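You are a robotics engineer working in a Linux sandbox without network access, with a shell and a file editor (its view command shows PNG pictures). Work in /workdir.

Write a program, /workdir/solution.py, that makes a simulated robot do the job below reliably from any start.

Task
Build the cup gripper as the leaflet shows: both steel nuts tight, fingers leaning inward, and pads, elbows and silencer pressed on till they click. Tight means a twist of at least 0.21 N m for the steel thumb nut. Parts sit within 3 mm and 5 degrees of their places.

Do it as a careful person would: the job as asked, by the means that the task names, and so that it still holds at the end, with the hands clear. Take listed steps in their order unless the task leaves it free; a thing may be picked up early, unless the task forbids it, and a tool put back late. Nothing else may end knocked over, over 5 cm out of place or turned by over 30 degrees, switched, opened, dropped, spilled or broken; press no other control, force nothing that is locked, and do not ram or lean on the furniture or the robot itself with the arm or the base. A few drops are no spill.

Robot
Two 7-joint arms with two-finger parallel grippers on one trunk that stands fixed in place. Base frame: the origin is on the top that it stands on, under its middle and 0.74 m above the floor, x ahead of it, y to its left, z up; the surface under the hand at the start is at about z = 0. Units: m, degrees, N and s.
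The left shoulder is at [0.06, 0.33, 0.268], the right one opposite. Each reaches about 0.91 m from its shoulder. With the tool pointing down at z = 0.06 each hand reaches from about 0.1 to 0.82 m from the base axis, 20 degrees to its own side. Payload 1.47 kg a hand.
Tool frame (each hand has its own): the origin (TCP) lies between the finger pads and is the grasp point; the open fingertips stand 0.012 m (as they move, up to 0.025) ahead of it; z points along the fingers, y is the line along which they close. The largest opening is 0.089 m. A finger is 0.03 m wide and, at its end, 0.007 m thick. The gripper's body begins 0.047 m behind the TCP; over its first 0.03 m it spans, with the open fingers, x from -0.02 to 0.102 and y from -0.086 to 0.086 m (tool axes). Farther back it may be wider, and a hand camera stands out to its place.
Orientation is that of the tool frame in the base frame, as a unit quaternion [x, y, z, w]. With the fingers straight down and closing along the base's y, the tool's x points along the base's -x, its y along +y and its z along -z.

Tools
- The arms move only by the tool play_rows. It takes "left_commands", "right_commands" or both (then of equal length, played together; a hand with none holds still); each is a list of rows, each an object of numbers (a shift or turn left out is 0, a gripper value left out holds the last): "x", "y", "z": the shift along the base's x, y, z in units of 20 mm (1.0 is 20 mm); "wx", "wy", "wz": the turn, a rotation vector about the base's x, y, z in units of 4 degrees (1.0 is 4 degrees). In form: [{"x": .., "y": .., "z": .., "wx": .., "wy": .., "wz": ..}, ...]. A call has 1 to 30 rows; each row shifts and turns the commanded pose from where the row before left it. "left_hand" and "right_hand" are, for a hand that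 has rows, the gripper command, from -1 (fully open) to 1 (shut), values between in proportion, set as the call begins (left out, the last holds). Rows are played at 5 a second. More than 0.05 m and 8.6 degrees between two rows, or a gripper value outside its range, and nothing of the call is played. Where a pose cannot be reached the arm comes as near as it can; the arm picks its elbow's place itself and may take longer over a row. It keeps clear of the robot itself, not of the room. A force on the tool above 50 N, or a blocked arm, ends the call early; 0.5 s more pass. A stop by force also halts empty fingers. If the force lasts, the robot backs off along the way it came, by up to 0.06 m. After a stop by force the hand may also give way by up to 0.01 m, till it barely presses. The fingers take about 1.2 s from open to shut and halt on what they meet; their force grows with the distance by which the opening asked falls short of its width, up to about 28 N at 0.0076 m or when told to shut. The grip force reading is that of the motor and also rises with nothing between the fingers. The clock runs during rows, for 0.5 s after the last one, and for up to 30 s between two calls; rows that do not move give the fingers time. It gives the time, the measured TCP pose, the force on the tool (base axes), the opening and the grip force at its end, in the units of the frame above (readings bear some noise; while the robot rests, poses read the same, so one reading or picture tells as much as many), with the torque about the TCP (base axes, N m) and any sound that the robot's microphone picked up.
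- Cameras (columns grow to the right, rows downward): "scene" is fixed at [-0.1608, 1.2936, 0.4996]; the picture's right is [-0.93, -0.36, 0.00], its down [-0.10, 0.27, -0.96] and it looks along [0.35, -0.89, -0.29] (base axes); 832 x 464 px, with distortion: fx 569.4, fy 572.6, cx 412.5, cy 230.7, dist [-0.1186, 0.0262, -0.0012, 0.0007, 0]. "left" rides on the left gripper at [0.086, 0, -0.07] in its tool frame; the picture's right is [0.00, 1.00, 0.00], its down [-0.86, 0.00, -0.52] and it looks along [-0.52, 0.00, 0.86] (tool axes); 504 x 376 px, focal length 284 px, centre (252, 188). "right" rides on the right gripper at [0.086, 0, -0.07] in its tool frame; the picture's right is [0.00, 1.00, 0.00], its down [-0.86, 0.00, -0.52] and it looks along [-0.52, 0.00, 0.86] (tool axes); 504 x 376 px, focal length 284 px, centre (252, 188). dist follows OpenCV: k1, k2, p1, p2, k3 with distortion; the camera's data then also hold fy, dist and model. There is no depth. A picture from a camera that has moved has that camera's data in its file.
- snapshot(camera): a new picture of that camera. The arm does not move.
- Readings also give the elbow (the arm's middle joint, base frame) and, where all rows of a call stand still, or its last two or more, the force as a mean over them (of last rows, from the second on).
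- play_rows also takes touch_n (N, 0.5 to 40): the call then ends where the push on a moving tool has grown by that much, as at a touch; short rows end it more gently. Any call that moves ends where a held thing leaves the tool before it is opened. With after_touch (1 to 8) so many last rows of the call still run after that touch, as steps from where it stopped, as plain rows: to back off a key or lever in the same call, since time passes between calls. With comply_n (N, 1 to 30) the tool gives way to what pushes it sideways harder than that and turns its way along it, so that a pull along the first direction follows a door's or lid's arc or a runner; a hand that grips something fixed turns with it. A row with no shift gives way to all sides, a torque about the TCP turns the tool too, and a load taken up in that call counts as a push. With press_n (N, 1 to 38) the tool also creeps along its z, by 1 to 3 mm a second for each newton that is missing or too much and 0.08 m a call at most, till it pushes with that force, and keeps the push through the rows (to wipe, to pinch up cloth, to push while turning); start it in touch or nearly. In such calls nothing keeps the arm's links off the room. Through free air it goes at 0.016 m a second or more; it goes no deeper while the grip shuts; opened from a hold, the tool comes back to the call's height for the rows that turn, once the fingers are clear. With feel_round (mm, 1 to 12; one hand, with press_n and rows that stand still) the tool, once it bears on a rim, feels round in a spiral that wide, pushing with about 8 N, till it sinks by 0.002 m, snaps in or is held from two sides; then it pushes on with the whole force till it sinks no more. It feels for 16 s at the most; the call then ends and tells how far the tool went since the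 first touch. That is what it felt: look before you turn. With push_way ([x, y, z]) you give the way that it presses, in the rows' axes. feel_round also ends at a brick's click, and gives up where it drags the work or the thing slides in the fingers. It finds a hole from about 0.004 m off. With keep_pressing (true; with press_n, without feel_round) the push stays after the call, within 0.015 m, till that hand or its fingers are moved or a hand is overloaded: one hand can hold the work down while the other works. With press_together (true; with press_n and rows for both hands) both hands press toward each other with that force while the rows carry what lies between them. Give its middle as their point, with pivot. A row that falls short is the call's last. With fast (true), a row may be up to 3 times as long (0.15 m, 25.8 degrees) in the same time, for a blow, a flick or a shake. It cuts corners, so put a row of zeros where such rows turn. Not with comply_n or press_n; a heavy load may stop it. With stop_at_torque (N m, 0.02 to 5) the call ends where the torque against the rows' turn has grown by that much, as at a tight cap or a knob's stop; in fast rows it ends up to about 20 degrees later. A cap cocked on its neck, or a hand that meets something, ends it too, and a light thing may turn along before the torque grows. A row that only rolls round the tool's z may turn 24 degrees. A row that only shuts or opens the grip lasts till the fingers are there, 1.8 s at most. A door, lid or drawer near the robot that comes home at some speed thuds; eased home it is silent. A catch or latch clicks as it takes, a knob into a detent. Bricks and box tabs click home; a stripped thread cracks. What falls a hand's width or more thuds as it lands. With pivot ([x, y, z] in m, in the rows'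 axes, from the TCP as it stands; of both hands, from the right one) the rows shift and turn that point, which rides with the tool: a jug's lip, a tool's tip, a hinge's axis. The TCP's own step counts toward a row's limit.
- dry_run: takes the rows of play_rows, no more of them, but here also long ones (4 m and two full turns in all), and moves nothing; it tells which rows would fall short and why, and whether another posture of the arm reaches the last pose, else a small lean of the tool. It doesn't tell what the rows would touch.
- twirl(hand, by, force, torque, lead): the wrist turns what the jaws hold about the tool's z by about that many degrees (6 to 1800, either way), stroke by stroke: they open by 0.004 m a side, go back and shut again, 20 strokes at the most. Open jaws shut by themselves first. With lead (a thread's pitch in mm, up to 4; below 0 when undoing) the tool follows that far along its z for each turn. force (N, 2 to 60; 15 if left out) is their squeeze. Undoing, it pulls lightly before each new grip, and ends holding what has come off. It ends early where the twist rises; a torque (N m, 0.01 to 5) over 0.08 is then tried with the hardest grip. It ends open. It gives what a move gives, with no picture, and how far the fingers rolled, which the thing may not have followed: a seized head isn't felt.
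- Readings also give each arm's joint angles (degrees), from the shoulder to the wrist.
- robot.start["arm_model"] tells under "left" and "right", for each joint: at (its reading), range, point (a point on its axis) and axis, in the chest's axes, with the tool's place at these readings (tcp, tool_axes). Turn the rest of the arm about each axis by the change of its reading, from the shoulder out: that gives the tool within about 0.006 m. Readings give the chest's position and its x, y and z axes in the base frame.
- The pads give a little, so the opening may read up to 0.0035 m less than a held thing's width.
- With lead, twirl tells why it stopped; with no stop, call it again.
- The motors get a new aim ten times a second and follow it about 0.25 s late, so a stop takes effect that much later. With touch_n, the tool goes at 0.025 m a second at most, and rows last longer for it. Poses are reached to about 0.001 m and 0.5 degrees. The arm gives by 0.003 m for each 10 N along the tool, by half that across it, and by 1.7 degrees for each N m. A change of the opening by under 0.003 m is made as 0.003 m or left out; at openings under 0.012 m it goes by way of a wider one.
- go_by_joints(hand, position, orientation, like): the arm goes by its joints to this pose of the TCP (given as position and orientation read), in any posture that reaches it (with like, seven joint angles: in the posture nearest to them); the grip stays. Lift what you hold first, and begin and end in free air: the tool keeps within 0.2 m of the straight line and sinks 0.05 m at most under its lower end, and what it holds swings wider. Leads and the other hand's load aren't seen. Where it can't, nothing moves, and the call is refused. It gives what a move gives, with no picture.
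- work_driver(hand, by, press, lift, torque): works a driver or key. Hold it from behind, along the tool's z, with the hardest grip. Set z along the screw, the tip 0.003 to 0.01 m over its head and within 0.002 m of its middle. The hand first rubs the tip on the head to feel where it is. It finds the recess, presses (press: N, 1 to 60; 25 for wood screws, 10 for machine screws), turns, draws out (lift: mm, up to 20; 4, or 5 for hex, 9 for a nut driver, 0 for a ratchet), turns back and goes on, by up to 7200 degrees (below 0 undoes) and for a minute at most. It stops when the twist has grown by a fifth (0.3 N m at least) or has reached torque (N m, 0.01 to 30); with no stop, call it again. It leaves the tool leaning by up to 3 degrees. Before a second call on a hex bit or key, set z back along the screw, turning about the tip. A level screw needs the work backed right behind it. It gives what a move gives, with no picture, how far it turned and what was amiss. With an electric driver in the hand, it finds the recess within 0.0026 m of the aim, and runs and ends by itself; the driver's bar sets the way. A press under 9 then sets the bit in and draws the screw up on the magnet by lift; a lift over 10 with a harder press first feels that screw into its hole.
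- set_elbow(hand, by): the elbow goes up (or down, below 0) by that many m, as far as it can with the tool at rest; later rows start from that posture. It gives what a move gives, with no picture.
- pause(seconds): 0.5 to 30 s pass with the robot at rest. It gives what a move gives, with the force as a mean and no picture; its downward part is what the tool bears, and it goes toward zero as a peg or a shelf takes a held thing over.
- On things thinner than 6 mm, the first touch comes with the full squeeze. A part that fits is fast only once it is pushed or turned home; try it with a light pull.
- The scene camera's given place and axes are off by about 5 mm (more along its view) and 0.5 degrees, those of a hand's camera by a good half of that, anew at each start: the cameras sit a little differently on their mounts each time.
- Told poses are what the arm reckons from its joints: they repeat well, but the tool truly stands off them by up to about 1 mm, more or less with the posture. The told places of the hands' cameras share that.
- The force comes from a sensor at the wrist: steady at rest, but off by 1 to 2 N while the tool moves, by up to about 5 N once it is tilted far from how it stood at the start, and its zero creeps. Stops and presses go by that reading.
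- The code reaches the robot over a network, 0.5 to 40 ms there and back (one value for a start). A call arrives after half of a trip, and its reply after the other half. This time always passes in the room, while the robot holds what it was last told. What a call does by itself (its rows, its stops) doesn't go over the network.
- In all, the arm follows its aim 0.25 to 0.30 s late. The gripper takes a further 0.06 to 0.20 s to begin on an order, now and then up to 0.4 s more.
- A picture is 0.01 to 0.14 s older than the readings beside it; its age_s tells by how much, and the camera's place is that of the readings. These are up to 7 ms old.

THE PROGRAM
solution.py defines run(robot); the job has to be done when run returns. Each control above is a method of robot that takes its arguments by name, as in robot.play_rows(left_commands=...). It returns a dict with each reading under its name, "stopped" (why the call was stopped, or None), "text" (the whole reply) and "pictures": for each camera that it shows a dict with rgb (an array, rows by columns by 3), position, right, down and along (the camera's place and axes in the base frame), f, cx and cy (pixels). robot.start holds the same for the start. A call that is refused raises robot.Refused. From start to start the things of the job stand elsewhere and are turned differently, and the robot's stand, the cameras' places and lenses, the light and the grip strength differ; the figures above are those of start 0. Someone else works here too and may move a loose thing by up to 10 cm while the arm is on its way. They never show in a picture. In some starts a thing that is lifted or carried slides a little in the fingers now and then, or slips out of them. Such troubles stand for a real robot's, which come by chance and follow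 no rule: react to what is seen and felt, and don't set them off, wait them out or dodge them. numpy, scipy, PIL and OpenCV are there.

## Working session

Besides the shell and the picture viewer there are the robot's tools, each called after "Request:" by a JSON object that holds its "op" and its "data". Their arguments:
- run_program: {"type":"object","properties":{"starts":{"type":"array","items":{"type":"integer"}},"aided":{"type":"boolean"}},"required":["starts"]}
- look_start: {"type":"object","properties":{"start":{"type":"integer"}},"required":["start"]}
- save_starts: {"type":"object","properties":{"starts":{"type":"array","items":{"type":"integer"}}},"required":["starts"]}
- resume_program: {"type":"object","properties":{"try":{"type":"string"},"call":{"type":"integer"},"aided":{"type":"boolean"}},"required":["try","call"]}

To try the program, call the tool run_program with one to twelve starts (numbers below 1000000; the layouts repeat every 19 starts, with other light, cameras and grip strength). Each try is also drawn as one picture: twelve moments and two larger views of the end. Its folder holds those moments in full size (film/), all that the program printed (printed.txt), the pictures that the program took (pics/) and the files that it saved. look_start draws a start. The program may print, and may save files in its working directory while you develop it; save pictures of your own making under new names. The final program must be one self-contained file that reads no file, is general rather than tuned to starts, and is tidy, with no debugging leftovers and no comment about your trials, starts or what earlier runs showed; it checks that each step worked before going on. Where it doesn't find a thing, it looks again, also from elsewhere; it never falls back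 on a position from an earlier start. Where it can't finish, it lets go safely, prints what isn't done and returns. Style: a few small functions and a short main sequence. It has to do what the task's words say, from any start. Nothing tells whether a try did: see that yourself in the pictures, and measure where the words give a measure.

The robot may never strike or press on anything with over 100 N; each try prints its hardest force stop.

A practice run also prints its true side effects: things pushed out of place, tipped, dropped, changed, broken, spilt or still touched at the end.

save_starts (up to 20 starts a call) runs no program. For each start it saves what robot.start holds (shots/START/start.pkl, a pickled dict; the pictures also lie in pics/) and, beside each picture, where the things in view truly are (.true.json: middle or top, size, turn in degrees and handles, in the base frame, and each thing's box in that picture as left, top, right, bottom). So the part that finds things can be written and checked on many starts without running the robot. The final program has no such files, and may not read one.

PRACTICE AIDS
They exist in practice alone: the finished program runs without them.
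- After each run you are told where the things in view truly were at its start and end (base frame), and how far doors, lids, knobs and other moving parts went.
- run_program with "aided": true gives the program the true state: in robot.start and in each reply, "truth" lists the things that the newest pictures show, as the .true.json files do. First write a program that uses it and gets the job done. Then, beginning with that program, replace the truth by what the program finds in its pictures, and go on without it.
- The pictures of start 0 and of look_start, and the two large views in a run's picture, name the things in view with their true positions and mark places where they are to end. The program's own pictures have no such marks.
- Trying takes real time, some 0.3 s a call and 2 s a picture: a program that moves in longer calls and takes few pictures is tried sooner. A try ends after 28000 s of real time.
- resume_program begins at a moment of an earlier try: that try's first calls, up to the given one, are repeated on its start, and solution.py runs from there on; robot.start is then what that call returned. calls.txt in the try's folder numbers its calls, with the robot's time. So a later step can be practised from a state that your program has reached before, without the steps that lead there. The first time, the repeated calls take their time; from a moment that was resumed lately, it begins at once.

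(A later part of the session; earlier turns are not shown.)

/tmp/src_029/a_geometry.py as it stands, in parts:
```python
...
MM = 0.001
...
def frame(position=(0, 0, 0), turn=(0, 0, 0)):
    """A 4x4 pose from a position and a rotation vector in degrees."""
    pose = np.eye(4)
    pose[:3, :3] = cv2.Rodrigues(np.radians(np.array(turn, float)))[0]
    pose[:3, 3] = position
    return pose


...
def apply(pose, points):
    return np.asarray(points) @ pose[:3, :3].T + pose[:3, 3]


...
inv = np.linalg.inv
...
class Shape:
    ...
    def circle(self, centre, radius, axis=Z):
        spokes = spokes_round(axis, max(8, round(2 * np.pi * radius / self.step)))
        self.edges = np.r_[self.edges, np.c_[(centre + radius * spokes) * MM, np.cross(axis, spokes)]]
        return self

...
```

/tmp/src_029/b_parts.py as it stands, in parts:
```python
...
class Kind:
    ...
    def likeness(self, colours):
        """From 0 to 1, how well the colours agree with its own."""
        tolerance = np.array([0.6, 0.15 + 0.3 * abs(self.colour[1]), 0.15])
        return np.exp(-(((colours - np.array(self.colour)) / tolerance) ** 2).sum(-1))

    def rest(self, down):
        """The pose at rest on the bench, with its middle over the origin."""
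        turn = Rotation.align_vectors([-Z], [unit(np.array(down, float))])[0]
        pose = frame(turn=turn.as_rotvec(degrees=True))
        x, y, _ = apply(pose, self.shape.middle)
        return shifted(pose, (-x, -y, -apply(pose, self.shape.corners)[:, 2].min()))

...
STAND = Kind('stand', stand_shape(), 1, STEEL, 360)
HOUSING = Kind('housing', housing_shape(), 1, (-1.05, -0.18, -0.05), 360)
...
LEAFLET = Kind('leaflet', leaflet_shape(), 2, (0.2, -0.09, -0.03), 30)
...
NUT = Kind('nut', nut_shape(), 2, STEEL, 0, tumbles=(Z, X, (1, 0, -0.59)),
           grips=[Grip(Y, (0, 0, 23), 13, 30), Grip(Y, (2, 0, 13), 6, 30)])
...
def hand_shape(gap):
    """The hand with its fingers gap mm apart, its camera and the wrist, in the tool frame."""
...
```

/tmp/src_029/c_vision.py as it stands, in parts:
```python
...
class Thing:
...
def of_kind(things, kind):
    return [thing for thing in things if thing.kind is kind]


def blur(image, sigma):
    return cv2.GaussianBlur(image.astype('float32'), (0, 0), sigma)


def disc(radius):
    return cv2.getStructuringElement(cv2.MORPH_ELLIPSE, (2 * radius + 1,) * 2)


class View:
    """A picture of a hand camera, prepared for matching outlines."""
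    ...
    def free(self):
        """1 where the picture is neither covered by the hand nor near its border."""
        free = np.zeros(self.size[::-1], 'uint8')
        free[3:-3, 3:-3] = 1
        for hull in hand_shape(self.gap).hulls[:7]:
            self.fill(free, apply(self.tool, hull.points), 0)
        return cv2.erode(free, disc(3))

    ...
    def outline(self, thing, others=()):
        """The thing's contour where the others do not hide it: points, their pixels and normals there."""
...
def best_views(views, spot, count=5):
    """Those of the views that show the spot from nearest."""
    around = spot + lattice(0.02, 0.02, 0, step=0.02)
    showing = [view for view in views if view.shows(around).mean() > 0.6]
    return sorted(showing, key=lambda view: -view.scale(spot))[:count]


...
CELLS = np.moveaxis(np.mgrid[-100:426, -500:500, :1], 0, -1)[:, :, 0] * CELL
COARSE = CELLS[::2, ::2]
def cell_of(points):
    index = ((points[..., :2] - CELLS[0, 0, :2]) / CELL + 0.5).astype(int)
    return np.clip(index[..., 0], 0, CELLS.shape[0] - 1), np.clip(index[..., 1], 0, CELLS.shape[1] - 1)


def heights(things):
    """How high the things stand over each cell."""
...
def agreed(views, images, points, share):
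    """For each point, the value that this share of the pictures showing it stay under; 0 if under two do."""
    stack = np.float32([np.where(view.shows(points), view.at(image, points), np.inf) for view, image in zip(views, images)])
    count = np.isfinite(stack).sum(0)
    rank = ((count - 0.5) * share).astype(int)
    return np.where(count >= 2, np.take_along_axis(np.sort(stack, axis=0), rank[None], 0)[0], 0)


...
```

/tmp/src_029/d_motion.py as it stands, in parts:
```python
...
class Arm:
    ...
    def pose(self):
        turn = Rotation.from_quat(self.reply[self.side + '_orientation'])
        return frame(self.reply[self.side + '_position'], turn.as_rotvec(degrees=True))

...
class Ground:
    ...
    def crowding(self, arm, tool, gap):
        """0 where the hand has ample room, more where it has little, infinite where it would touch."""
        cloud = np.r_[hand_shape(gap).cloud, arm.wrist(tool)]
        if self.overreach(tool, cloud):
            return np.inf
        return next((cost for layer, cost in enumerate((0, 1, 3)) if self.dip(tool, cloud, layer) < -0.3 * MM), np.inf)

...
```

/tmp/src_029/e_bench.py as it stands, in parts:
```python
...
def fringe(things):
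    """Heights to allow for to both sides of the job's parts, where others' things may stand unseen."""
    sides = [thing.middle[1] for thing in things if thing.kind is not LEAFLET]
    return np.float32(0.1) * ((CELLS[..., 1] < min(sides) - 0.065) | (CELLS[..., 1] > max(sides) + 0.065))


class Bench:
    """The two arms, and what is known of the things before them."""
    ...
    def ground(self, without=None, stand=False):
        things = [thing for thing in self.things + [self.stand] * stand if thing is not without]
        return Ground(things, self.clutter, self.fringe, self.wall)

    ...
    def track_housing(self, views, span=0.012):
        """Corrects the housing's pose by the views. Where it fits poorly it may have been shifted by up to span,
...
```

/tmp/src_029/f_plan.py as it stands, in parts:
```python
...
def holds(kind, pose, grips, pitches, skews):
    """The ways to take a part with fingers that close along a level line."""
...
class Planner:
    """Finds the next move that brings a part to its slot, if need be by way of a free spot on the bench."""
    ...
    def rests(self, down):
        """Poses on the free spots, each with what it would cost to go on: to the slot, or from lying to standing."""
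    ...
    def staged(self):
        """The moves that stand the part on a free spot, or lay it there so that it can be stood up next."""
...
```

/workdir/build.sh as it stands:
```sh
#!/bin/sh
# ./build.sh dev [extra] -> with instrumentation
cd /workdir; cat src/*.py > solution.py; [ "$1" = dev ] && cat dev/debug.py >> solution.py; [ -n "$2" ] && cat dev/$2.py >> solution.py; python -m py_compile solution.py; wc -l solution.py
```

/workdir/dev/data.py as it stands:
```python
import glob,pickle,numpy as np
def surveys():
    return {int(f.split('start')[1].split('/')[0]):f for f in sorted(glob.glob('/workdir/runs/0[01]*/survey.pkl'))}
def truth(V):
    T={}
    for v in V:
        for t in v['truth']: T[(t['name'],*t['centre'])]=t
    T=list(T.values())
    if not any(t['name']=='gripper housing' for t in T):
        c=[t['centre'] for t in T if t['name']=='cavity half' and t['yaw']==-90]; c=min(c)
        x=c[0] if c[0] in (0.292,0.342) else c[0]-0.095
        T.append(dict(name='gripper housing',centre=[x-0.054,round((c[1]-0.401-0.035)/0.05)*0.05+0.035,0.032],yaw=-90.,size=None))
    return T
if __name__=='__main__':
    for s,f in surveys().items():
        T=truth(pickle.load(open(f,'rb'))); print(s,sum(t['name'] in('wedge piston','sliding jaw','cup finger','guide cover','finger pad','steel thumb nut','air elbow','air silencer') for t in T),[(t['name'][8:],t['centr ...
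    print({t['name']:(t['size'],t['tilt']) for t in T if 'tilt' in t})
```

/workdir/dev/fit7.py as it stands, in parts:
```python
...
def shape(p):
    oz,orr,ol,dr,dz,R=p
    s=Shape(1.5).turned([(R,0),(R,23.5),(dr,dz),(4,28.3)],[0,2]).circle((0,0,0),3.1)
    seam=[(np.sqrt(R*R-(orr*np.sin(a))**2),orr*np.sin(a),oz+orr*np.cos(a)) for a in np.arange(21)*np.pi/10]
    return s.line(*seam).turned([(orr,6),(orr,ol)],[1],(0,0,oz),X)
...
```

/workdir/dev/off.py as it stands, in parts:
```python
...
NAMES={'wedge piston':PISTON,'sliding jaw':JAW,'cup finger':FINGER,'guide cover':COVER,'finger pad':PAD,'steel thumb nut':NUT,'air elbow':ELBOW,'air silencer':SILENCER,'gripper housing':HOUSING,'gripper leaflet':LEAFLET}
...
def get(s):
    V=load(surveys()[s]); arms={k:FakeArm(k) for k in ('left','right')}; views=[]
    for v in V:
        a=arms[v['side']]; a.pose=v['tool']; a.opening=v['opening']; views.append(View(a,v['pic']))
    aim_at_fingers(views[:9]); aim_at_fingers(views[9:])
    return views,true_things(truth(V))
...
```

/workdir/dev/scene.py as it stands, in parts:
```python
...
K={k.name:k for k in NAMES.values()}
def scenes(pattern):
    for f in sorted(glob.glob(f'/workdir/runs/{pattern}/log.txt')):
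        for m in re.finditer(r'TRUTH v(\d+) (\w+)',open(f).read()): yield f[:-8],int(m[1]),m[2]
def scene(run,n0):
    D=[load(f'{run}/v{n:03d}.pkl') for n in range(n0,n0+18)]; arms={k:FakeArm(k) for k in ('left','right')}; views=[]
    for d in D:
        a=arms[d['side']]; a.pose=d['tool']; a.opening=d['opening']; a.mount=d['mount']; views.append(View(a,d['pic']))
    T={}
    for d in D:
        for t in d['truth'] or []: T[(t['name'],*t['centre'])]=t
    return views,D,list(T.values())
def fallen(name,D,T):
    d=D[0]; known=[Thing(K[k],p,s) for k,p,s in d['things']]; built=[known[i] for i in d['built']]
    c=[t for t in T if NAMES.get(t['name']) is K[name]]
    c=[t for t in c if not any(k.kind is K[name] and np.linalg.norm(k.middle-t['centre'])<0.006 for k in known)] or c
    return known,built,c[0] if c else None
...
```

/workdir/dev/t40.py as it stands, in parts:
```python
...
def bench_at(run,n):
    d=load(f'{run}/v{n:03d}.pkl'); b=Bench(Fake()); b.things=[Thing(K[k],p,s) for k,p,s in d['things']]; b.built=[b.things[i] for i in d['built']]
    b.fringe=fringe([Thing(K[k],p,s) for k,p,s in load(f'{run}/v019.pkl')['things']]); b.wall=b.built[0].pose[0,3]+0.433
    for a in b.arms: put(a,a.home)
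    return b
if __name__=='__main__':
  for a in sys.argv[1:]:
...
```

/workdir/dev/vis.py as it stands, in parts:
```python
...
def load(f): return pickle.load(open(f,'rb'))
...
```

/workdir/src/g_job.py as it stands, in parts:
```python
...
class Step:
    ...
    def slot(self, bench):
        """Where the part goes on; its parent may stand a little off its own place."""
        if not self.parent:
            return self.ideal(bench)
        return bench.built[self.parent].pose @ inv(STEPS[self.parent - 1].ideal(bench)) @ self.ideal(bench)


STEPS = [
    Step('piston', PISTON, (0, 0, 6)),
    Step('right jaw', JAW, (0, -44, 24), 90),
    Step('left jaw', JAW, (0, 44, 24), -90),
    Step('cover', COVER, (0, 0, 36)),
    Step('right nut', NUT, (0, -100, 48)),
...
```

```bash
cd /workdir && ./build.sh && cat dev/t16.py dev/off.py && grep -n -A6 "DROP" runs/033_start47/log.txt | cut -c1-420 | head -90
```

```text
1521 solution.py
import sys,glob,pickle,time; sys.path.insert(0,'/workdir/dev')
src=open('/workdir/dev/off.py').read().replace('[a-c]_','[a-z]_'); exec(src)
class Fake:
    class Refused(Exception): pass
    def __init__(s): s.start=load('/workdir/shots/0/start.pkl')
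    def dry_run(s,**k): return {'text':'ok'}
def put(arm,pose):
    arm.reply=dict(arm.reply); arm.reply[arm.side+'_position']=pose[:3,3]; arm.reply[arm.side+'_orientation']=Rotation.from_matrix(pose[:3,:3]).as_quat()
Arm.askew=False
Arm.go_home_by_joints=lambda a:0
Arm.go=lambda arm,*p,**k: put(arm,p[-1])
for s in map(int,sys.argv[1:]):
    b=Bench(Fake()); b.things=true_things(truth(load(surveys()[s]))); b.built=of_kind(b.things,HOUSING); b.fringe=fringe(b.things); b.wall=b.built[0].pose[0,3]+0.433-0.05*(s==2); print('start',s)
    for a in b.arms: put(a,a.home)
    for step in STEPS:
        for k in range(4):
            t=time.time()
            try: part,mv,final=choose_move(b,b.loose(step.kind),step.slot(b))
            except Trouble as e: print('  !!',e); break
            f=lambda p:(mv.arm.polar(p)*[1000,1,1000,1,1,1])[:4].round().astype(int)
            (not final or mv.cost>3.5) and print(f'  {step.name:13s}',mv.arm.side[0],'FINAL' if final else f'stage {(mv.target[:2,3]*1000).round()} {upright(mv.target)}',f'w{mv.hold.width} p{mv.hold.pitch} s{mv.hold.skew} c{mv.cost:.1f}',f(part.pose@mv.hold.tool),f(mv.target@inv(mv.hold.held)),f'{time.time()-t:.0f}s')
            part.pose=mv.target; part.stops+=(mv.target,)
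            if final: b.built.append(part); break
from copy import copy
import sys,glob,pickle,time; sys.path.insert(0,'/workdir/dev')
exec(''.join(open(f).read() for f in sorted(glob.glob('/workdir/src/[a-c]_*.py'))))
from data import surveys,truth
from vis import grid,load
NOM=np.eye(4); NOM[:3,:3]=Rotation.from_matrix(np.c_[[0,1,0],[-0.8551,0,-0.5184],[-0.5184,0,0.8551]]).as_matrix(); NOM[:3,3]=[0.086,0,-0.07]
class FakeArm:
    def __init__(s,side): s.side=side; s.mount=NOM.copy()
NAMES={'wedge piston':PISTON,'sliding jaw':JAW,'cup finger':FINGER,'guide cover':COVER,'finger pad':PAD,'steel thumb nut':NUT,'air elbow':ELBOW,'air silencer':SILENCER,'gripper housing':HOUSING,'gripper leaflet':LEAFLET}
def true_things(T):
    out=[]
    for t in T:
        k=NAMES.get(t['name'])
        if k:
            yaw=t['yaw']+{JAW:180,FINGER:180,HOUSING:90,LEAFLET:90,COVER:90}.get(k,0)
            out.append(Thing(k,frame([*t['centre'][:2],0],(0,0,yaw))@k.rest(k.downs[0])))
    return out
def get(s):
    V=load(surveys()[s]); arms={k:FakeArm(k) for k in ('left','right')}; views=[]
    for v in V:
        a=arms[v['side']]; a.pose=v['tool']; a.opening=v['opening']; views.append(View(a,v['pic']))
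    aim_at_fingers(views[:9]); aim_at_fingers(views[9:])
    return views,true_things(truth(V))
def draw(v,things,k=2,box=None):
    a=cv2.resize(v.rgb[:,:,::-1],None,fx=k,fy=k,interpolation=cv2.INTER_CUBIC); a=(255*a.clip(0,1)**0.7).astype('uint8')
    for t in things:
        for p in v.outline(t)[1]:
            if abs(p).max()<2000: cv2.circle(a,tuple(int(q) for q in ((p+0.5)*k-0.5)*16),12,(0,0,255),-1,cv2.LINE_AA,4)
    return a
np.set_printoptions(precision=2,suppress=True,linewidth=200)
67:[ 424.2 c224] DROP right nut [  52.3 -147.5   79.5]
68-[ 525.2 c281]   v69 housing 0.52 [-0.9  0.1 -0.7] [ 0.1 -0.1 -0.1] z -0.0
69-[ 525.2 c281] survey wall 0.688 hous(238,35 0.52) leaf(565,-90 0.82) pad(485,-345 0.64) pad(227,-328 0.70) elbo(147,-11 0.55) elbo(202,-169 0.56) fing(384,-102 0.58) nut(106,-172 0.48) sile(323,303 0.51) fing(176,-253 0.53) nut(327,-127 0.41)
70-[ 525.2 c281] TRUTH v52 nut [  70.  -163.3   14.9] tilt 90 yaw 50.0 | [-151.1 -206.    11.2] tilt 0 yaw -126.0
71-[ 525.2 c283] move nut [ 106.1 -171.6    9.7] right stage [ 292. -240.    0.] up=True w30 pitch -20 skew 0 cost 4.3 pick [166.3  73.5  37.8 -29.    9.7  17.5] place [250.4  21.3  38.3   8.7  -3.1  19.8] 8s 2 dry
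72-[ 568.0 c288]   v70 confirm nut True 0.51 [-0.   0.7  0.7] [-0.1  0.   0. ]
73-[ 576.5 c295]   picked True opening 29.5 [ 46 -34  21 170  20  64   5] elbow
--
110:[1225.1 c390] DROP left nut [33.7 46.5 88. ]
111-[1327.7 c447]   v92 housing 0.53 [-0.6 -0.2  0.2] [-0.1  0.1 -0.9] z 0.3
112-[1327.7 c447] survey wall 0.688 hous(237,36 0.53) leaf(565,-90 0.82) pad(485,-345 0.65) pad(227,-328 0.74) elbo(147,-11 0.57) elbo(202,-168 0.58) fing(383,-102 0.52) sile(322,303 0.49) fing(177,-253 0.53) nut(339,83 0.51)
113-[1327.7 c447] TRUTH v75 nut [82.6 47.2 10.8] tilt 180 yaw -33.0 | [  0.4 -99.9  59.6] tilt 0 yaw -150.0
114-[1327.7 c447] TROUBLE in choose_move no arm can carry the nut
115-[1360.8 c449] RESULT left nut False
116-[1363.9 c451] ===== silencer
--
125:[1418.2 c488] DROP silencer [75.3 56.1 73.3]
126-[1518.7 c545]   v112 housing 0.59 [-0.2 -0.1 -0.3] [0.1 0.1 0. ] z -0.0
127-[1518.7 c545] survey wall 0.688 hous(237,36 0.59) leaf(565,-90 0.82) pad(485,-345 0.67) pad(227,-327 0.67) elbo(147,-11 0.58) elbo(202,-168 0.60) fing(383,-102 0.54) fing(176,-253 0.55) nut(339,83 0.46) sile(309,98 0.68)
128-[1518.7 c545] TRUTH v95 silencer [53.6 63.  10.1] tilt 90 yaw -116.0
129-[1518.7 c547] move silencer [309.2  97.9  10.1] left stage [367.  174.4  10. ] up=False w20 pitch 0 skew 24 cost 19.2 pick [336.7 -43.2  27.1  40.9   0.    0. ] place [346.1 -23.2  27.  -96.8  -0.   -0. ] 2s 2 dry
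130-[1560.2 c552]   v113 confirm silencer True 0.59 [0.3 0.2 0.3] [0. 0. 0.]
131-[1569.0 c559]   picked True opening 19.6 [ 24  -9  20 155   6  33  37] elbow
--
164:[1742.3 c667] DROP right elbow [  12.5 -106.8   93.9]
165-[1844.2 c724]   v137 housing 0.55 [ 0.6 -0.6  0.5] [-0.1  0.  -0. ] z 0.4
166-[1844.2 c724] survey wall 0.688 hous(237,36 0.55) leaf(565,-90 0.82) pad(485,-345 0.65) pad(227,-328 0.70) elbo(147,-11 0.62) fing(383,-101 0.54) fing(176,-253 0.51) nut(339,83 0.55)
167-[1844.2 c724] TRUTH v120 elbow [ 16.5 -69.6  56.6] tilt 91 yaw -35.0 | [-108.7  -48.1    6.4] tilt 91 yaw 107.0
168-[1844.2 c724] RESULT right elbow False
169-[1877.2 c726] ===== left elbow
170-[1877.2 c728] move elbow [147.1 -11.    7. ] left stage [ 342.5 -337.2    7.8] up=False w25 pitch 35 skew 0 cost 17.3 pick [350.4 -74.2  30.5 -80.9 -34.6  -5.5] place [701.  -67.   30.6 -12.3  -7.4 -34.2] 3s 2 dry
--
183:[1987.1 c791] DROP left elbow [33.2  7.6 90.4]
184-[2089.1 c848]   v158 housing 0.60 [-0.1  0.2 -0.6] [-0.  -0.1  0. ] z -0.1
185-[2089.1 c848] survey wall 0.692 hous(237,36 0.60) leaf(565,-90 0.82) pad(485,-345 0.71) pad(227,-328 0.70) fing(383,-101 0.47) fing(177,-253 0.47) nut(339,83 0.50) elbo(296,45 0.39)
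186-[2089.1 c848] TRUTH v141 elbow [ 16.6 -69.8  57.1] tilt 91 yaw -35.0 | [40.8  9.5 14.1] tilt 0 yaw -85.0
187-[2089.1 c848] TROUBLE in choose_move no arm can carry the elbow
188-[2122.2 c850] RESULT left elbow False
189-[2125.2 c852] ===== right finger
--
193:[2150.3 c867] DROP right finger [ 33.3 -69.9  93. ]
194-[2251.3 c924]   v177 housing 0.58 [-0.1 -0.2  0.1] [0.1 0.1 0. ] z 0.0
195-[2251.3 c924] survey wall 0.688 hous(237,36 0.58) leaf(565,-90 0.82) pad(485,-345 0.66) pad(227,-328 0.69) fing(176,-253 0.58) nut(339,83 0.50) elbo(297,52 0.35) fing(312,41 0.48)
196-[2251.3 c924] TRUTH v160 finger [55.9  5.9 14.1] tilt 85 yaw 163.0 | [ -76.9 -288.6   38.1] tilt 0 yaw -45.0
197-[2251.3 c926] move finger [ 176.5 -253.    37.8] right stage [ 370.7 -186.8    0. ] up=True w17 pitch -35 skew 0 cost 5.5 pick [143.5  37.1  79.    8.5  -5.2  34.6] place [352.3  24.   79.1 -84.   34.8   3.6] 2s 2 dry
198-[2291.6 c931]   v178 confirm finger True 0.49 [0.2 0.8 0.3] [ 0. -0.  0.]
199-[2302.3 c938]   picked True opening 18.0 [ 24 -26  18 160   3  80 -10] elbow
--
226:[2427.8 c1018] DROP left finger [73.3 91.6 72.6]
227-[2528.2 c1075]   v202 housing 0.58 [ 0.   0.3 -0.4] [ 0.  -0.1 -0.1] z -0.3
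228-[2528.2 c1075] survey wall 0.688 hous(237,36 0.58) leaf(565,-90 0.82) pad(485,-345 0.67) pad(227,-328 0.71) nut(343,84 0.48) elbo(296,52 0.38) fing(324,118 0.56)
229-[2528.2 c1075] TRUTH v185 finger [68.4 83.1 38.2] tilt 0 yaw 116.0 | [ -0.  -41.7  92.3] tilt 0 yaw -90.0
230-[2528.2 c1077] move finger [324.5 118.3  37.9] right FINAL w22 pitch 0 skew 0 cost 1.0 pick [518.1  59.1  63.   56.7   0.    0. ] place [449.5  64.2 117.2  25.6  -0.   -0. ] 0s 2 dry
231-[2555.9 c1082]   v203 confirm finger True 0.58 [ 1.  -0.8 -0. ] [-0.   0.  -0.2]
232-[2567.0 c1089]   picked True opening 22.1 [ 42  18  18 115  -8  48 -51] elbow
--
246:[2606.7 c1117] DROP right pad [ 73.5 -73.7 135.4]
247-[2608.4 c1118]     play_rows {} pos [295.1 -16.8 188.8] F [0.3, 0.6, 0.5] open 0.0256 | heard: thud
248-[2706.4 c1174]   v224 housing 0.59 [-0.1  1.2  0.3] [-0.  -0.1  0. ] z 0.2
249-[2706.4 c1174] survey wall 0.688 hous(237,36 0.59) leaf(565,-90 0.82) pad(227,-328 0.74) nut(343,84 0.51) elbo(297,52 0.39) pad(322,-38 0.59)
250-[2706.4 c1174] TRUTH v207 pad [ 68.1 -73.2  12.7] tilt 0 yaw -23.0 | [ -24.7 -363.2   12.6] tilt 0 yaw 113.0
251-[2706.4 c1176] move pad [322.4 -37.7  12.2] right FINAL w22 pitch 0 skew 0 cost 1.0 pick [392.8  48.1  33.1 -48.6   0.    0. ] place [386.4  59.6 146.5 -14.8  -0.1  -0.1] 0s 2 dry
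252-[2722.9 c1181]   v225 confirm pad True 0.32 [ 1.5 -0.7 -0. ] [ 0.  0. -0.]
--
275:[2816.0 c1245] DROP left pad [ 29.9 -85.7 162.8]
276-[2817.5 c1246]     play_rows {} pos [278.7  -9.1 196.7] F [0.7, -0.2, -0.3] open 0.026 | heard: thud
277-[2917.8 c1302]   v247 housing 0.57 [-0.   0.  -0.2] [ 0.   0.2 -0.2] z -0.3
278-[2917.8 c1302] survey wall 0.688 hous(236,36 0.57) leaf(565,-90 0.82) nut(343,84 0.49) elbo(296,52 0.46) pad(389,-88 0.54)
279-[2917.8 c1302] TRUTH v230 pad [  0.1 -33.8 125.3] tilt 0 yaw 27.0 | [ 135.  -123.3   13.2] tilt 180 yaw -63.0
280-[2917.8 c1302] TROUBLE in choose_move no arm can carry the pad
281-[2929.6 c1304] RESULT left pad False
```

```bash
cd /workdir && export OMP_NUM_THREADS=1 OPENBLAS_NUM_THREADS=1 && python - <<'E'
import sys
sys.argv=['x']
src=open('/workdir/dev/t40.py').read(); exec(src[:src.index("if __name__")])
b=bench_at('/workdir/runs/033_start47',93)
for t in b.things: print(t.kind.name,t.middle*1000,-t.pose[2,:3],t in b.built)
part=[t for t in of_kind(b.things,NUT) if t not in b.built][0]
pl=Planner(b,part,STEPS[5].slot(b))
print(len(list(holds(NUT,part.pose,NUT.grips,(0,20,-20,35,-35,55),(0,)))))
for g in NUT.grips:
    print(apply(part.pose,np.array(g.point)*MM))
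picks=list(pl.picks(part.pose,(0,20,-20,35,-35,55))); print(len(picks), len(pl.stands), len(pl.rests(-X)), len(pl.staged()))
E
```

```text
housing [236.86  36.07  31.78] [-0.  0. -1.] True
cover [255.76  35.33  42.81] [ 0. -0. -1.] True
leaflet [565.39 -90.   130.95] [-0.  0. -1.] False
pad [ 485.44 -344.72   11.8 ] [-0. -0. -1.] False
pad [ 227.2  -327.76   11.9 ] [ 0.  0. -1.] False
elbow [147.03 -10.78   7.  ] [ 0.19 -0.98  0.  ] False
elbow [ 202.32 -168.36    6.97] [ 0.19 -0.98  0.  ] False
jaw [255.52  -4.66  45.16] [ 0. -0. -1.] True
finger [ 383.4  -101.65   37.29] [-0.  0. -1.] False
nut [254.65 -64.11  58.69] [ 0. -0. -1.] True
jaw [256.31  76.7   45.03] [-0.  0. -1.] True
silencer [322.72 303.52   9.8 ] [1. 0. 0.] False
finger [ 176.77 -252.93   37.92] [ 0. -0. -1.] False
piston [255.69  36.19  30.42] [ 0. -0. -1.] True
nut [338.92  83.1    9.93] [ 0. -0.  1.] False
144
[ 0.34  0.08 -0.  ]
[0.34 0.08 0.01]
164 72 43 0
```

```bash
cd /workdir && export OMP_NUM_THREADS=1 OPENBLAS_NUM_THREADS=1 && cat dev/t24.py && python - <<'E'
import sys
sys.argv=['x']
src=open('/workdir/dev/t40.py').read(); exec(src[:src.index("if __name__")])
b=bench_at('/workdir/runs/033_start47',93)
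part=[t for t in of_kind(b.things,NUT) if t not in b.built][0]
pl=Planner(b,part,STEPS[5].slot(b))
picks=list(pl.picks(part.pose,(0,20,-20,35,-35,55)))
from collections import Counter
print(Counter((p.arm.side,p.hold.pitch,round(p.hold.cost,1)) for p in picks))
T=pl.rests(-X)
seen=set()
for p in picks:
    if p.hold.pitch in seen: continue
    seen.add(p.hold.pitch)
    for down in (-X,X):
        t=frame((0.4,-0.3,0))@NUT.rest(down); tool=t@inv(p.hold.held)
        print(p.hold.pitch,down,'tool z',tool[:3,2],'lowest',apply(tool,hand_shape(42).cloud)[:,2].min()*1000, pl.ground.crowding(p.arm,tool,42))
E
```

```text
import sys
src=open('/workdir/dev/t16.py').read(); exec(src[:src.index('for s in map')])
K={k.name:k for k in NAMES.values()}
# every kind in every fallen attitude, on the bench of run 022_30
d=load('/workdir/runs/022_start30/v060.pkl')
for kind in [K[n] for n in sys.argv[1:]]:
  for down in kind.tumbles+kind.downs*(kind in (ELBOW,SILENCER)):
   for yaw in (0,100):
    b=Bench(Fake()); b.things=[Thing(K[k],p,s) for k,p,s in d['things']]; b.built=[b.things[i] for i in d['built']]; b.fringe=fringe(true_things(truth(load(surveys()[30]))))
    for a in b.arms: put(a,a.home)
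    step=[s for s in STEPS if s.kind is kind][-1]
    n=STEPS.index(step)
    b.things=[t for t in b.things if t not in b.built[n+1:] and not (t.kind is NUT and t not in b.built)]; b.built=b.built[:n+1]
    for st in STEPS[len(b.built)-1:n]: t=Thing(st.kind,st.ideal(b)); b.built.append(t); b.things.append(t)
    part=Thing(kind,frame((0.363,-0.127,0),yaw*Z)@kind.rest(down)); b.things.append(part); print(kind.name,np.array(down),yaw,end=': ')
    for k in range(5):
        t=time.time()
        try: part,mv,final=choose_move(b,[part],step.slot(b))
        except Trouble as e: print('  !!',e,end=''); break
        h=mv.hold; tip=fingertip(h.width*MM); g=np.array([(x,0,tip/MM-z) for x in np.arange(-14,14.1,1) for z in np.arange(0.5,35,1)])*MM
        y=(1-part.kind.shape.entry(apply(inv(h.held),g+0.03*Y),apply(inv(h.held),g))); c=g[y>y.max()-0.3/30]/MM
        print(f'[patch {np.ptp(c[:,0]):.0f}x{np.ptp(c[:,2]):.0f} n{len(c)} half {y.max()*30:.1f}]',end=' ')
        print(f'tilt{np.degrees(np.arccos(mv.target[2,2])):.0f}','F' if final else 'U' if upright(mv.target) else 'L',f'w{mv.hold.width} p{mv.hold.pitch} s{mv.hold.skew} c{mv.cost:.1f} {time.time()-t:.0f}s',end='; ')
        part.pose=levelled(mv.target) if mv.target[2,2]>0.6 else mv.target; part.stops+=(mv.target,)
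        if final: break
    print()
Counter({('left', 0, 1.0): 23, ('right', 0, 1.0): 23, ('left', 20, 1.5): 23, ('right', 20, 1.5): 23, ('left', -20, 1.5): 15, ('right', -20, 1.5): 15, ('left', 35, 1.9): 11, ('right', 35, 1.9): 11, ('left', -35, 1.9): 7, ('right', -35, 1.9): 7, ('left', 55, 2.4): 4, ('right', 55, 2.4): 2})
0 [-1. -0. -0.] tool z [-1. -0.  0.] lowest -40.3148271048825 inf
0 [1. 0. 0.] tool z [ 1. -0. -0.] lowest -101.28904515237738 inf
20 [-1. -0. -0.] tool z [-0.94 -0.    0.34] lowest -91.8839883532639 inf
20 [1. 0. 0.] tool z [ 0.94 -0.   -0.34] lowest -66.3570505547962 inf
-20 [-1. -0. -0.] tool z [-0.94 -0.   -0.34] lowest -8.822690260811585 inf
-20 [1. 0. 0.] tool z [ 0.94 -0.    0.34] lowest -122.47121900139842 inf
35 [-1. -0. -0.] tool z [-0.82 -0.    0.57] lowest -138.015833424825 inf
35 [1. 0. 0.] tool z [ 0.82 -0.   -0.57] lowest -30.846311554892473 inf
55 [-1. -0. -0.] tool z [-0.57 -0.    0.82] lowest -184.16035571438152 inf
55 [1. 0. 0.] tool z [ 0.57 -0.   -0.82] lowest -2.3590724045672964 inf
-35 [-1. -0. -0.] tool z [-0.82 -0.   -0.57] lowest -3.586946428098866 inf
-35 [1. 0. 0.] tool z [ 0.82 -0.    0.57] lowest -142.01531227819845 inf
```

```bash
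cd /workdir && export OMP_NUM_THREADS=1 OPENBLAS_NUM_THREADS=1 && cat > dev/h.py <<'E'
"""harness for forced-drop scenes"""
import sys; _a=sys.argv; sys.argv=['x']
src=open('/workdir/dev/scene.py').read(); exec(src[:src.index("if __name__")]); sys.argv=_a
COUNTS={k:k.count for k in K.values()}
ALL=[s for p in ('030_*','031_*','032_*','033_*') for s in scenes(p)]
def tag(s): return f"{s[0][14:].replace('_start',':')}:{s[1]}:{s[2]}"
def setup(s):
    run,n0,name=s; views,D,T=scene(run,n0); known,built,t=fallen(name,D,T)
    b=Bench.__new__(Bench); b.things=known; b.built=built; b.stand=Thing(STAND,np.eye(4)); b.surveys=1
    first=[Thing(K[k],p,s) for k,p,s in load(f'{run}/v019.pkl')['things']]
    b.fringe=fringe(first); b.wall=built[0].pose[0,3]+0.433; b.clutter=np.zeros(CELLS.shape[:2],'float32')
    # keep only things that the truth bears out
    ok=lambda k: k.kind in (LEAFLET,HOUSING) or any(NAMES.get(x['name']) is k.kind and np.linalg.norm(k.middle-x['centre'])<(0.03 if k in built else 0.009) for x in T)
    b.things=[k for k in known if ok(k)]; b.built=[k for k in built if ok(k)]
    try: b.track_housing(best_views(views,built[0].middle),0.12)
    except Trouble: pass
    c=[x for x in T if NAMES.get(x['name']) is K[name] and not any(k.kind is K[name] and np.linalg.norm(k.middle-x['centre'])<0.009 for k in b.things)]
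    return b,views,K[name],c
E
python - <<'E'
exec(open('/workdir/dev/h.py').read())
print(len(ALL))
import pickle
out={}
for i,s in enumerate(ALL):
    b,views,kind,c=setup(s)
    H=b.built[0].pose
    print(i,tag(s),'|'.join(f"{(apply(inv(H),x['centre'])*1000).round()} t{x['tilt']}" for x in c),flush=True)
E
```

```text
91
0 030:44:21:piston [70. 51. 11.] t106
1 030:46:20:piston [61. 46. 20.] t77
2 030:47:20:piston [61. 25. 17.] t84
3 030:48:20:piston [-12.  20.  43.] t79
4 030:49:20:piston [133. 150.  12.] t106
5 030:49:44:jaw [ -8. -40.  46.] t64
6 030:50:20:piston [ 45. 132.  11.] t106
7 030:51:20:piston [63. 98. 16.] t86
8 031:52:67:cover [102. 129.   6.] t0
9 031:53:31:cover [109. -23.   6.] t0
10 031:54:34:cover [85. 41.  6.] t0
11 031:54:53:cover [81. 30.  5.] t0
12 031:54:72:cover [64.  3.  6.] t0
13 031:55:31:cover [ 73. -23.   6.] t0
14 031:56:32:cover [-0.  1. 41.] t0
15 031:58:32:cover [-0. -0. 42.] t0
16 031:59:48:cover [67. 33.  5.] t0
17 031:60:31:cover [98. -9.  6.] t0
18 031:60:50:cover [41.  3. 27.] t59
19 032:61:24:jaw [-109. -243.   15.] t90
20 032:61:52:jaw [107. -61.  25.] t103
21 032:62:26:jaw [ 49. -35.  21.] t0
22 032:62:68:jaw [-70. -99.  13.] t103
23 032:64:25:jaw [-28. -46.  57.] t0
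24 032:64:45:jaw [-28. -46.  57.] t0|[-97.  67.  13.] t103
25 032:77:44:jaw [  83. -156.   24.] t103
26 032:78:25:jaw [ -74. -152.   13.] t103
27 032:78:49:jaw [  42. -136.   12.] t103
28 032:92:27:jaw [  -6. -249.   13.] t103
29 032:92:52:jaw [ 73. -32.  13.] t103
30 032:94:23:jaw [ -42. -152.   21.] t0
31 032:94:46:jaw [ 51. -25.  25.] t29
32 032:96:24:jaw [-128. -238.   20.] t0
33 032:96:47:jaw [-3. 41. 50.] t10
34 033:38:41:nut [   1. -100.   66.] t0
35 033:38:73:nut [  37. -222.   11.] t0|[   0. -100.   66.] t0
36 033:38:97:silencer [-77. 103.  10.] t90
37 033:38:123:elbow [-48. -30.  23.] t91
38 033:38:144:elbow [ -40. -103.   14.] t0|[-47. -30.  23.] t91
39 033:38:163:finger [  0. -42.  92.] t0
40 033:38:286:pad [  86. -115.   11.] t89
41 033:44:55:nut [   0. -101.   65.] t0
42 033:44:87:nut [108. -43.  11.] t180|[   0. -101.   66.] t0
43 033:44:107:silencer [65. 79. 10.] t90
44 033:44:132:elbow [55. 15. 13.] t0
45 033:44:157:elbow [46. 19.  6.] t91
46 033:44:176:finger 
47 033:44:200:finger [  85. -171.   10.] t90
48 033:44:225:pad [178. -44.  10.] t90
49 033:44:251:pad [40. 10. 11.] t90
50 033:46:37:nut [-121. -141.   14.] t90
51 033:46:62:nut [76. 54. 11.] t0
52 033:46:86:silencer [23. 10. 65.] t0
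53 033:46:152:elbow [-43.  49.  38.] t86
54 033:46:171:finger [  33. -171.   11.] t90
55 033:46:196:finger [ 74. 106.  15.] t87
56 033:46:219:pad [  26. -129.   16.] t47
57 033:47:52:nut [  70. -163.   15.] t90
58 033:47:75:nut [83. 47. 11.] t180
59 033:47:95:silencer [54. 63. 10.] t90
60 033:47:120:elbow [ 17. -70.  57.] t91
61 033:47:141:elbow [ 17. -70.  57.] t91|[41.  9. 14.] t0
62 033:47:160:finger [56.  6. 14.] t85
63 033:47:185:finger [68. 83. 38.] t0
64 033:47:207:pad [ 68. -73.  13.] t0
65 033:47:230:pad [ 135. -123.   13.] t180
66 033:48:54:nut [ 130. -119.   11.] t0
67 033:48:76:nut [150.  54.  15.] t90
68 033:48:104:silencer [ 147. -152.   10.] t90
69 033:48:129:elbow [  9. -46.  61.] t41
70 033:48:150:elbow [ 10. -46.  61.] t41|[  43. -106.    7.] t91
71 033:48:175:finger [128. -87.   8.] t109
72 033:48:270:pad [-71. -78.  11.] t90
73 033:49:37:nut [113. -75.  12.] t180
74 033:49:132:silencer [-202.    3.   10.] t90
75 033:49:152:elbow [137. -22.   8.] t91
76 033:49:176:elbow [ 34. 122.   7.] t91
77 033:49:201:finger [ -10. -164.    8.] t109
78 033:49:226:finger [24. 14. 64.] t87
79 033:49:246:pad [  25. -136.   13.] t0
80 033:50:32:nut [ 18. -96.  58.] t0
81 033:50:132:silencer [-76. 153.   9.] t90
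82 033:50:163:elbow [161.  10.   7.] t91
83 033:50:189:elbow [101. -15.   7.] t91
84 033:50:214:finger [  3. 127.   7.] t109
85 033:50:309:pad [ -0. -35. 126.] t0
86 033:51:75:nut [  37. -139.   11.] t0
87 033:51:97:nut [21. 81. 59.] t0
88 033:51:117:silencer [ 70. -30.  10.] t90
89 033:51:162:elbow [ 44. -12.  14.] t0
90 033:51:258:finger [ 68. -59.  11.] t90
```

```bash
cd /workdir && export OMP_NUM_THREADS=1 OPENBLAS_NUM_THREADS=1 && cat > dev/new.py <<'E'
def without(self, things):
    view = copy(self); view.free = self.free.copy(); view.spreads = {}
    for thing in things:
        _, pixels, normals = self.outline(thing, things)
        along = normals[:, ::-1] * (0.5, -0.5)
        cv2.polylines(view.free, np.int32(np.stack([pixels - along, pixels + along], 1) + 0.5), False, 0, THICK)
    view.ridges = [ridge * view.free for ridge in self.ridges]
    return view
View.without = without
THICK=3
def stray_map(kind, views, rest, known, share=0.3):
    floor = heights(known)
    floor = cv2.morphologyEx(floor, cv2.MORPH_OPEN, disc(4))
    points = COARSE + (floor[::2, ::2, None] + 0.012) * Z
    edges = [blur(np.max(v.ridges, 0), 4) / 100 / np.maximum(blur(v.free, 4), 0.3) for v in rest]
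    busy = np.minimum(agreed(views, edges, points, share) / 0.15, 1) ** 2
    colour = np.dstack([agreed(views, [view.colour[..., i] for view in views], points, 0.5) for i in range(3)])
    return points, busy, kind.likeness(colour)
E
cat > dev/t41.py <<'E'
exec(open('/workdir/dev/h.py').read()); exec(open('/workdir/dev/new.py').read())
rows=[]
for i in map(int,sys.argv[1:]):
    s=ALL[i]; b,views,kind,c=setup(s); known=b.things+[b.stand]
    rest=[v.without(known) for v in views]
    points,busy,like=stray_map(kind,views,rest,known)
    ims=[]
    for m in (busy,busy*like):
        a=cv2.cvtColor((255*m).astype('uint8'),cv2.COLOR_GRAY2BGR)
        a[...,0]=np.maximum(a[...,0],120*(heights(known)[::2,::2]>0))
        for x in c:
            ij=cell_of(np.array(x['centre'])); cv2.circle(a,(int(ij[1])//2,int(ij[0])//2),10,(0,0,255),1)
        ims.append(a[40:200,70:430])
    a=np.hstack(ims); cv2.putText(a,f'{i} {tag(s)}',(2,12),0,0.4,(0,255,255),1); rows.append(a)
cv2.imwrite('/tmp/a.png',np.vstack([np.hstack(rows[i:i+2]) for i in range(0,len(rows),2)]))
E
time python dev/t41.py 3 5 18 21 23 31 33 34 37 44 52 62
```

```text
real	0m35.059s
user	0m34.809s
sys	0m0.240s
```

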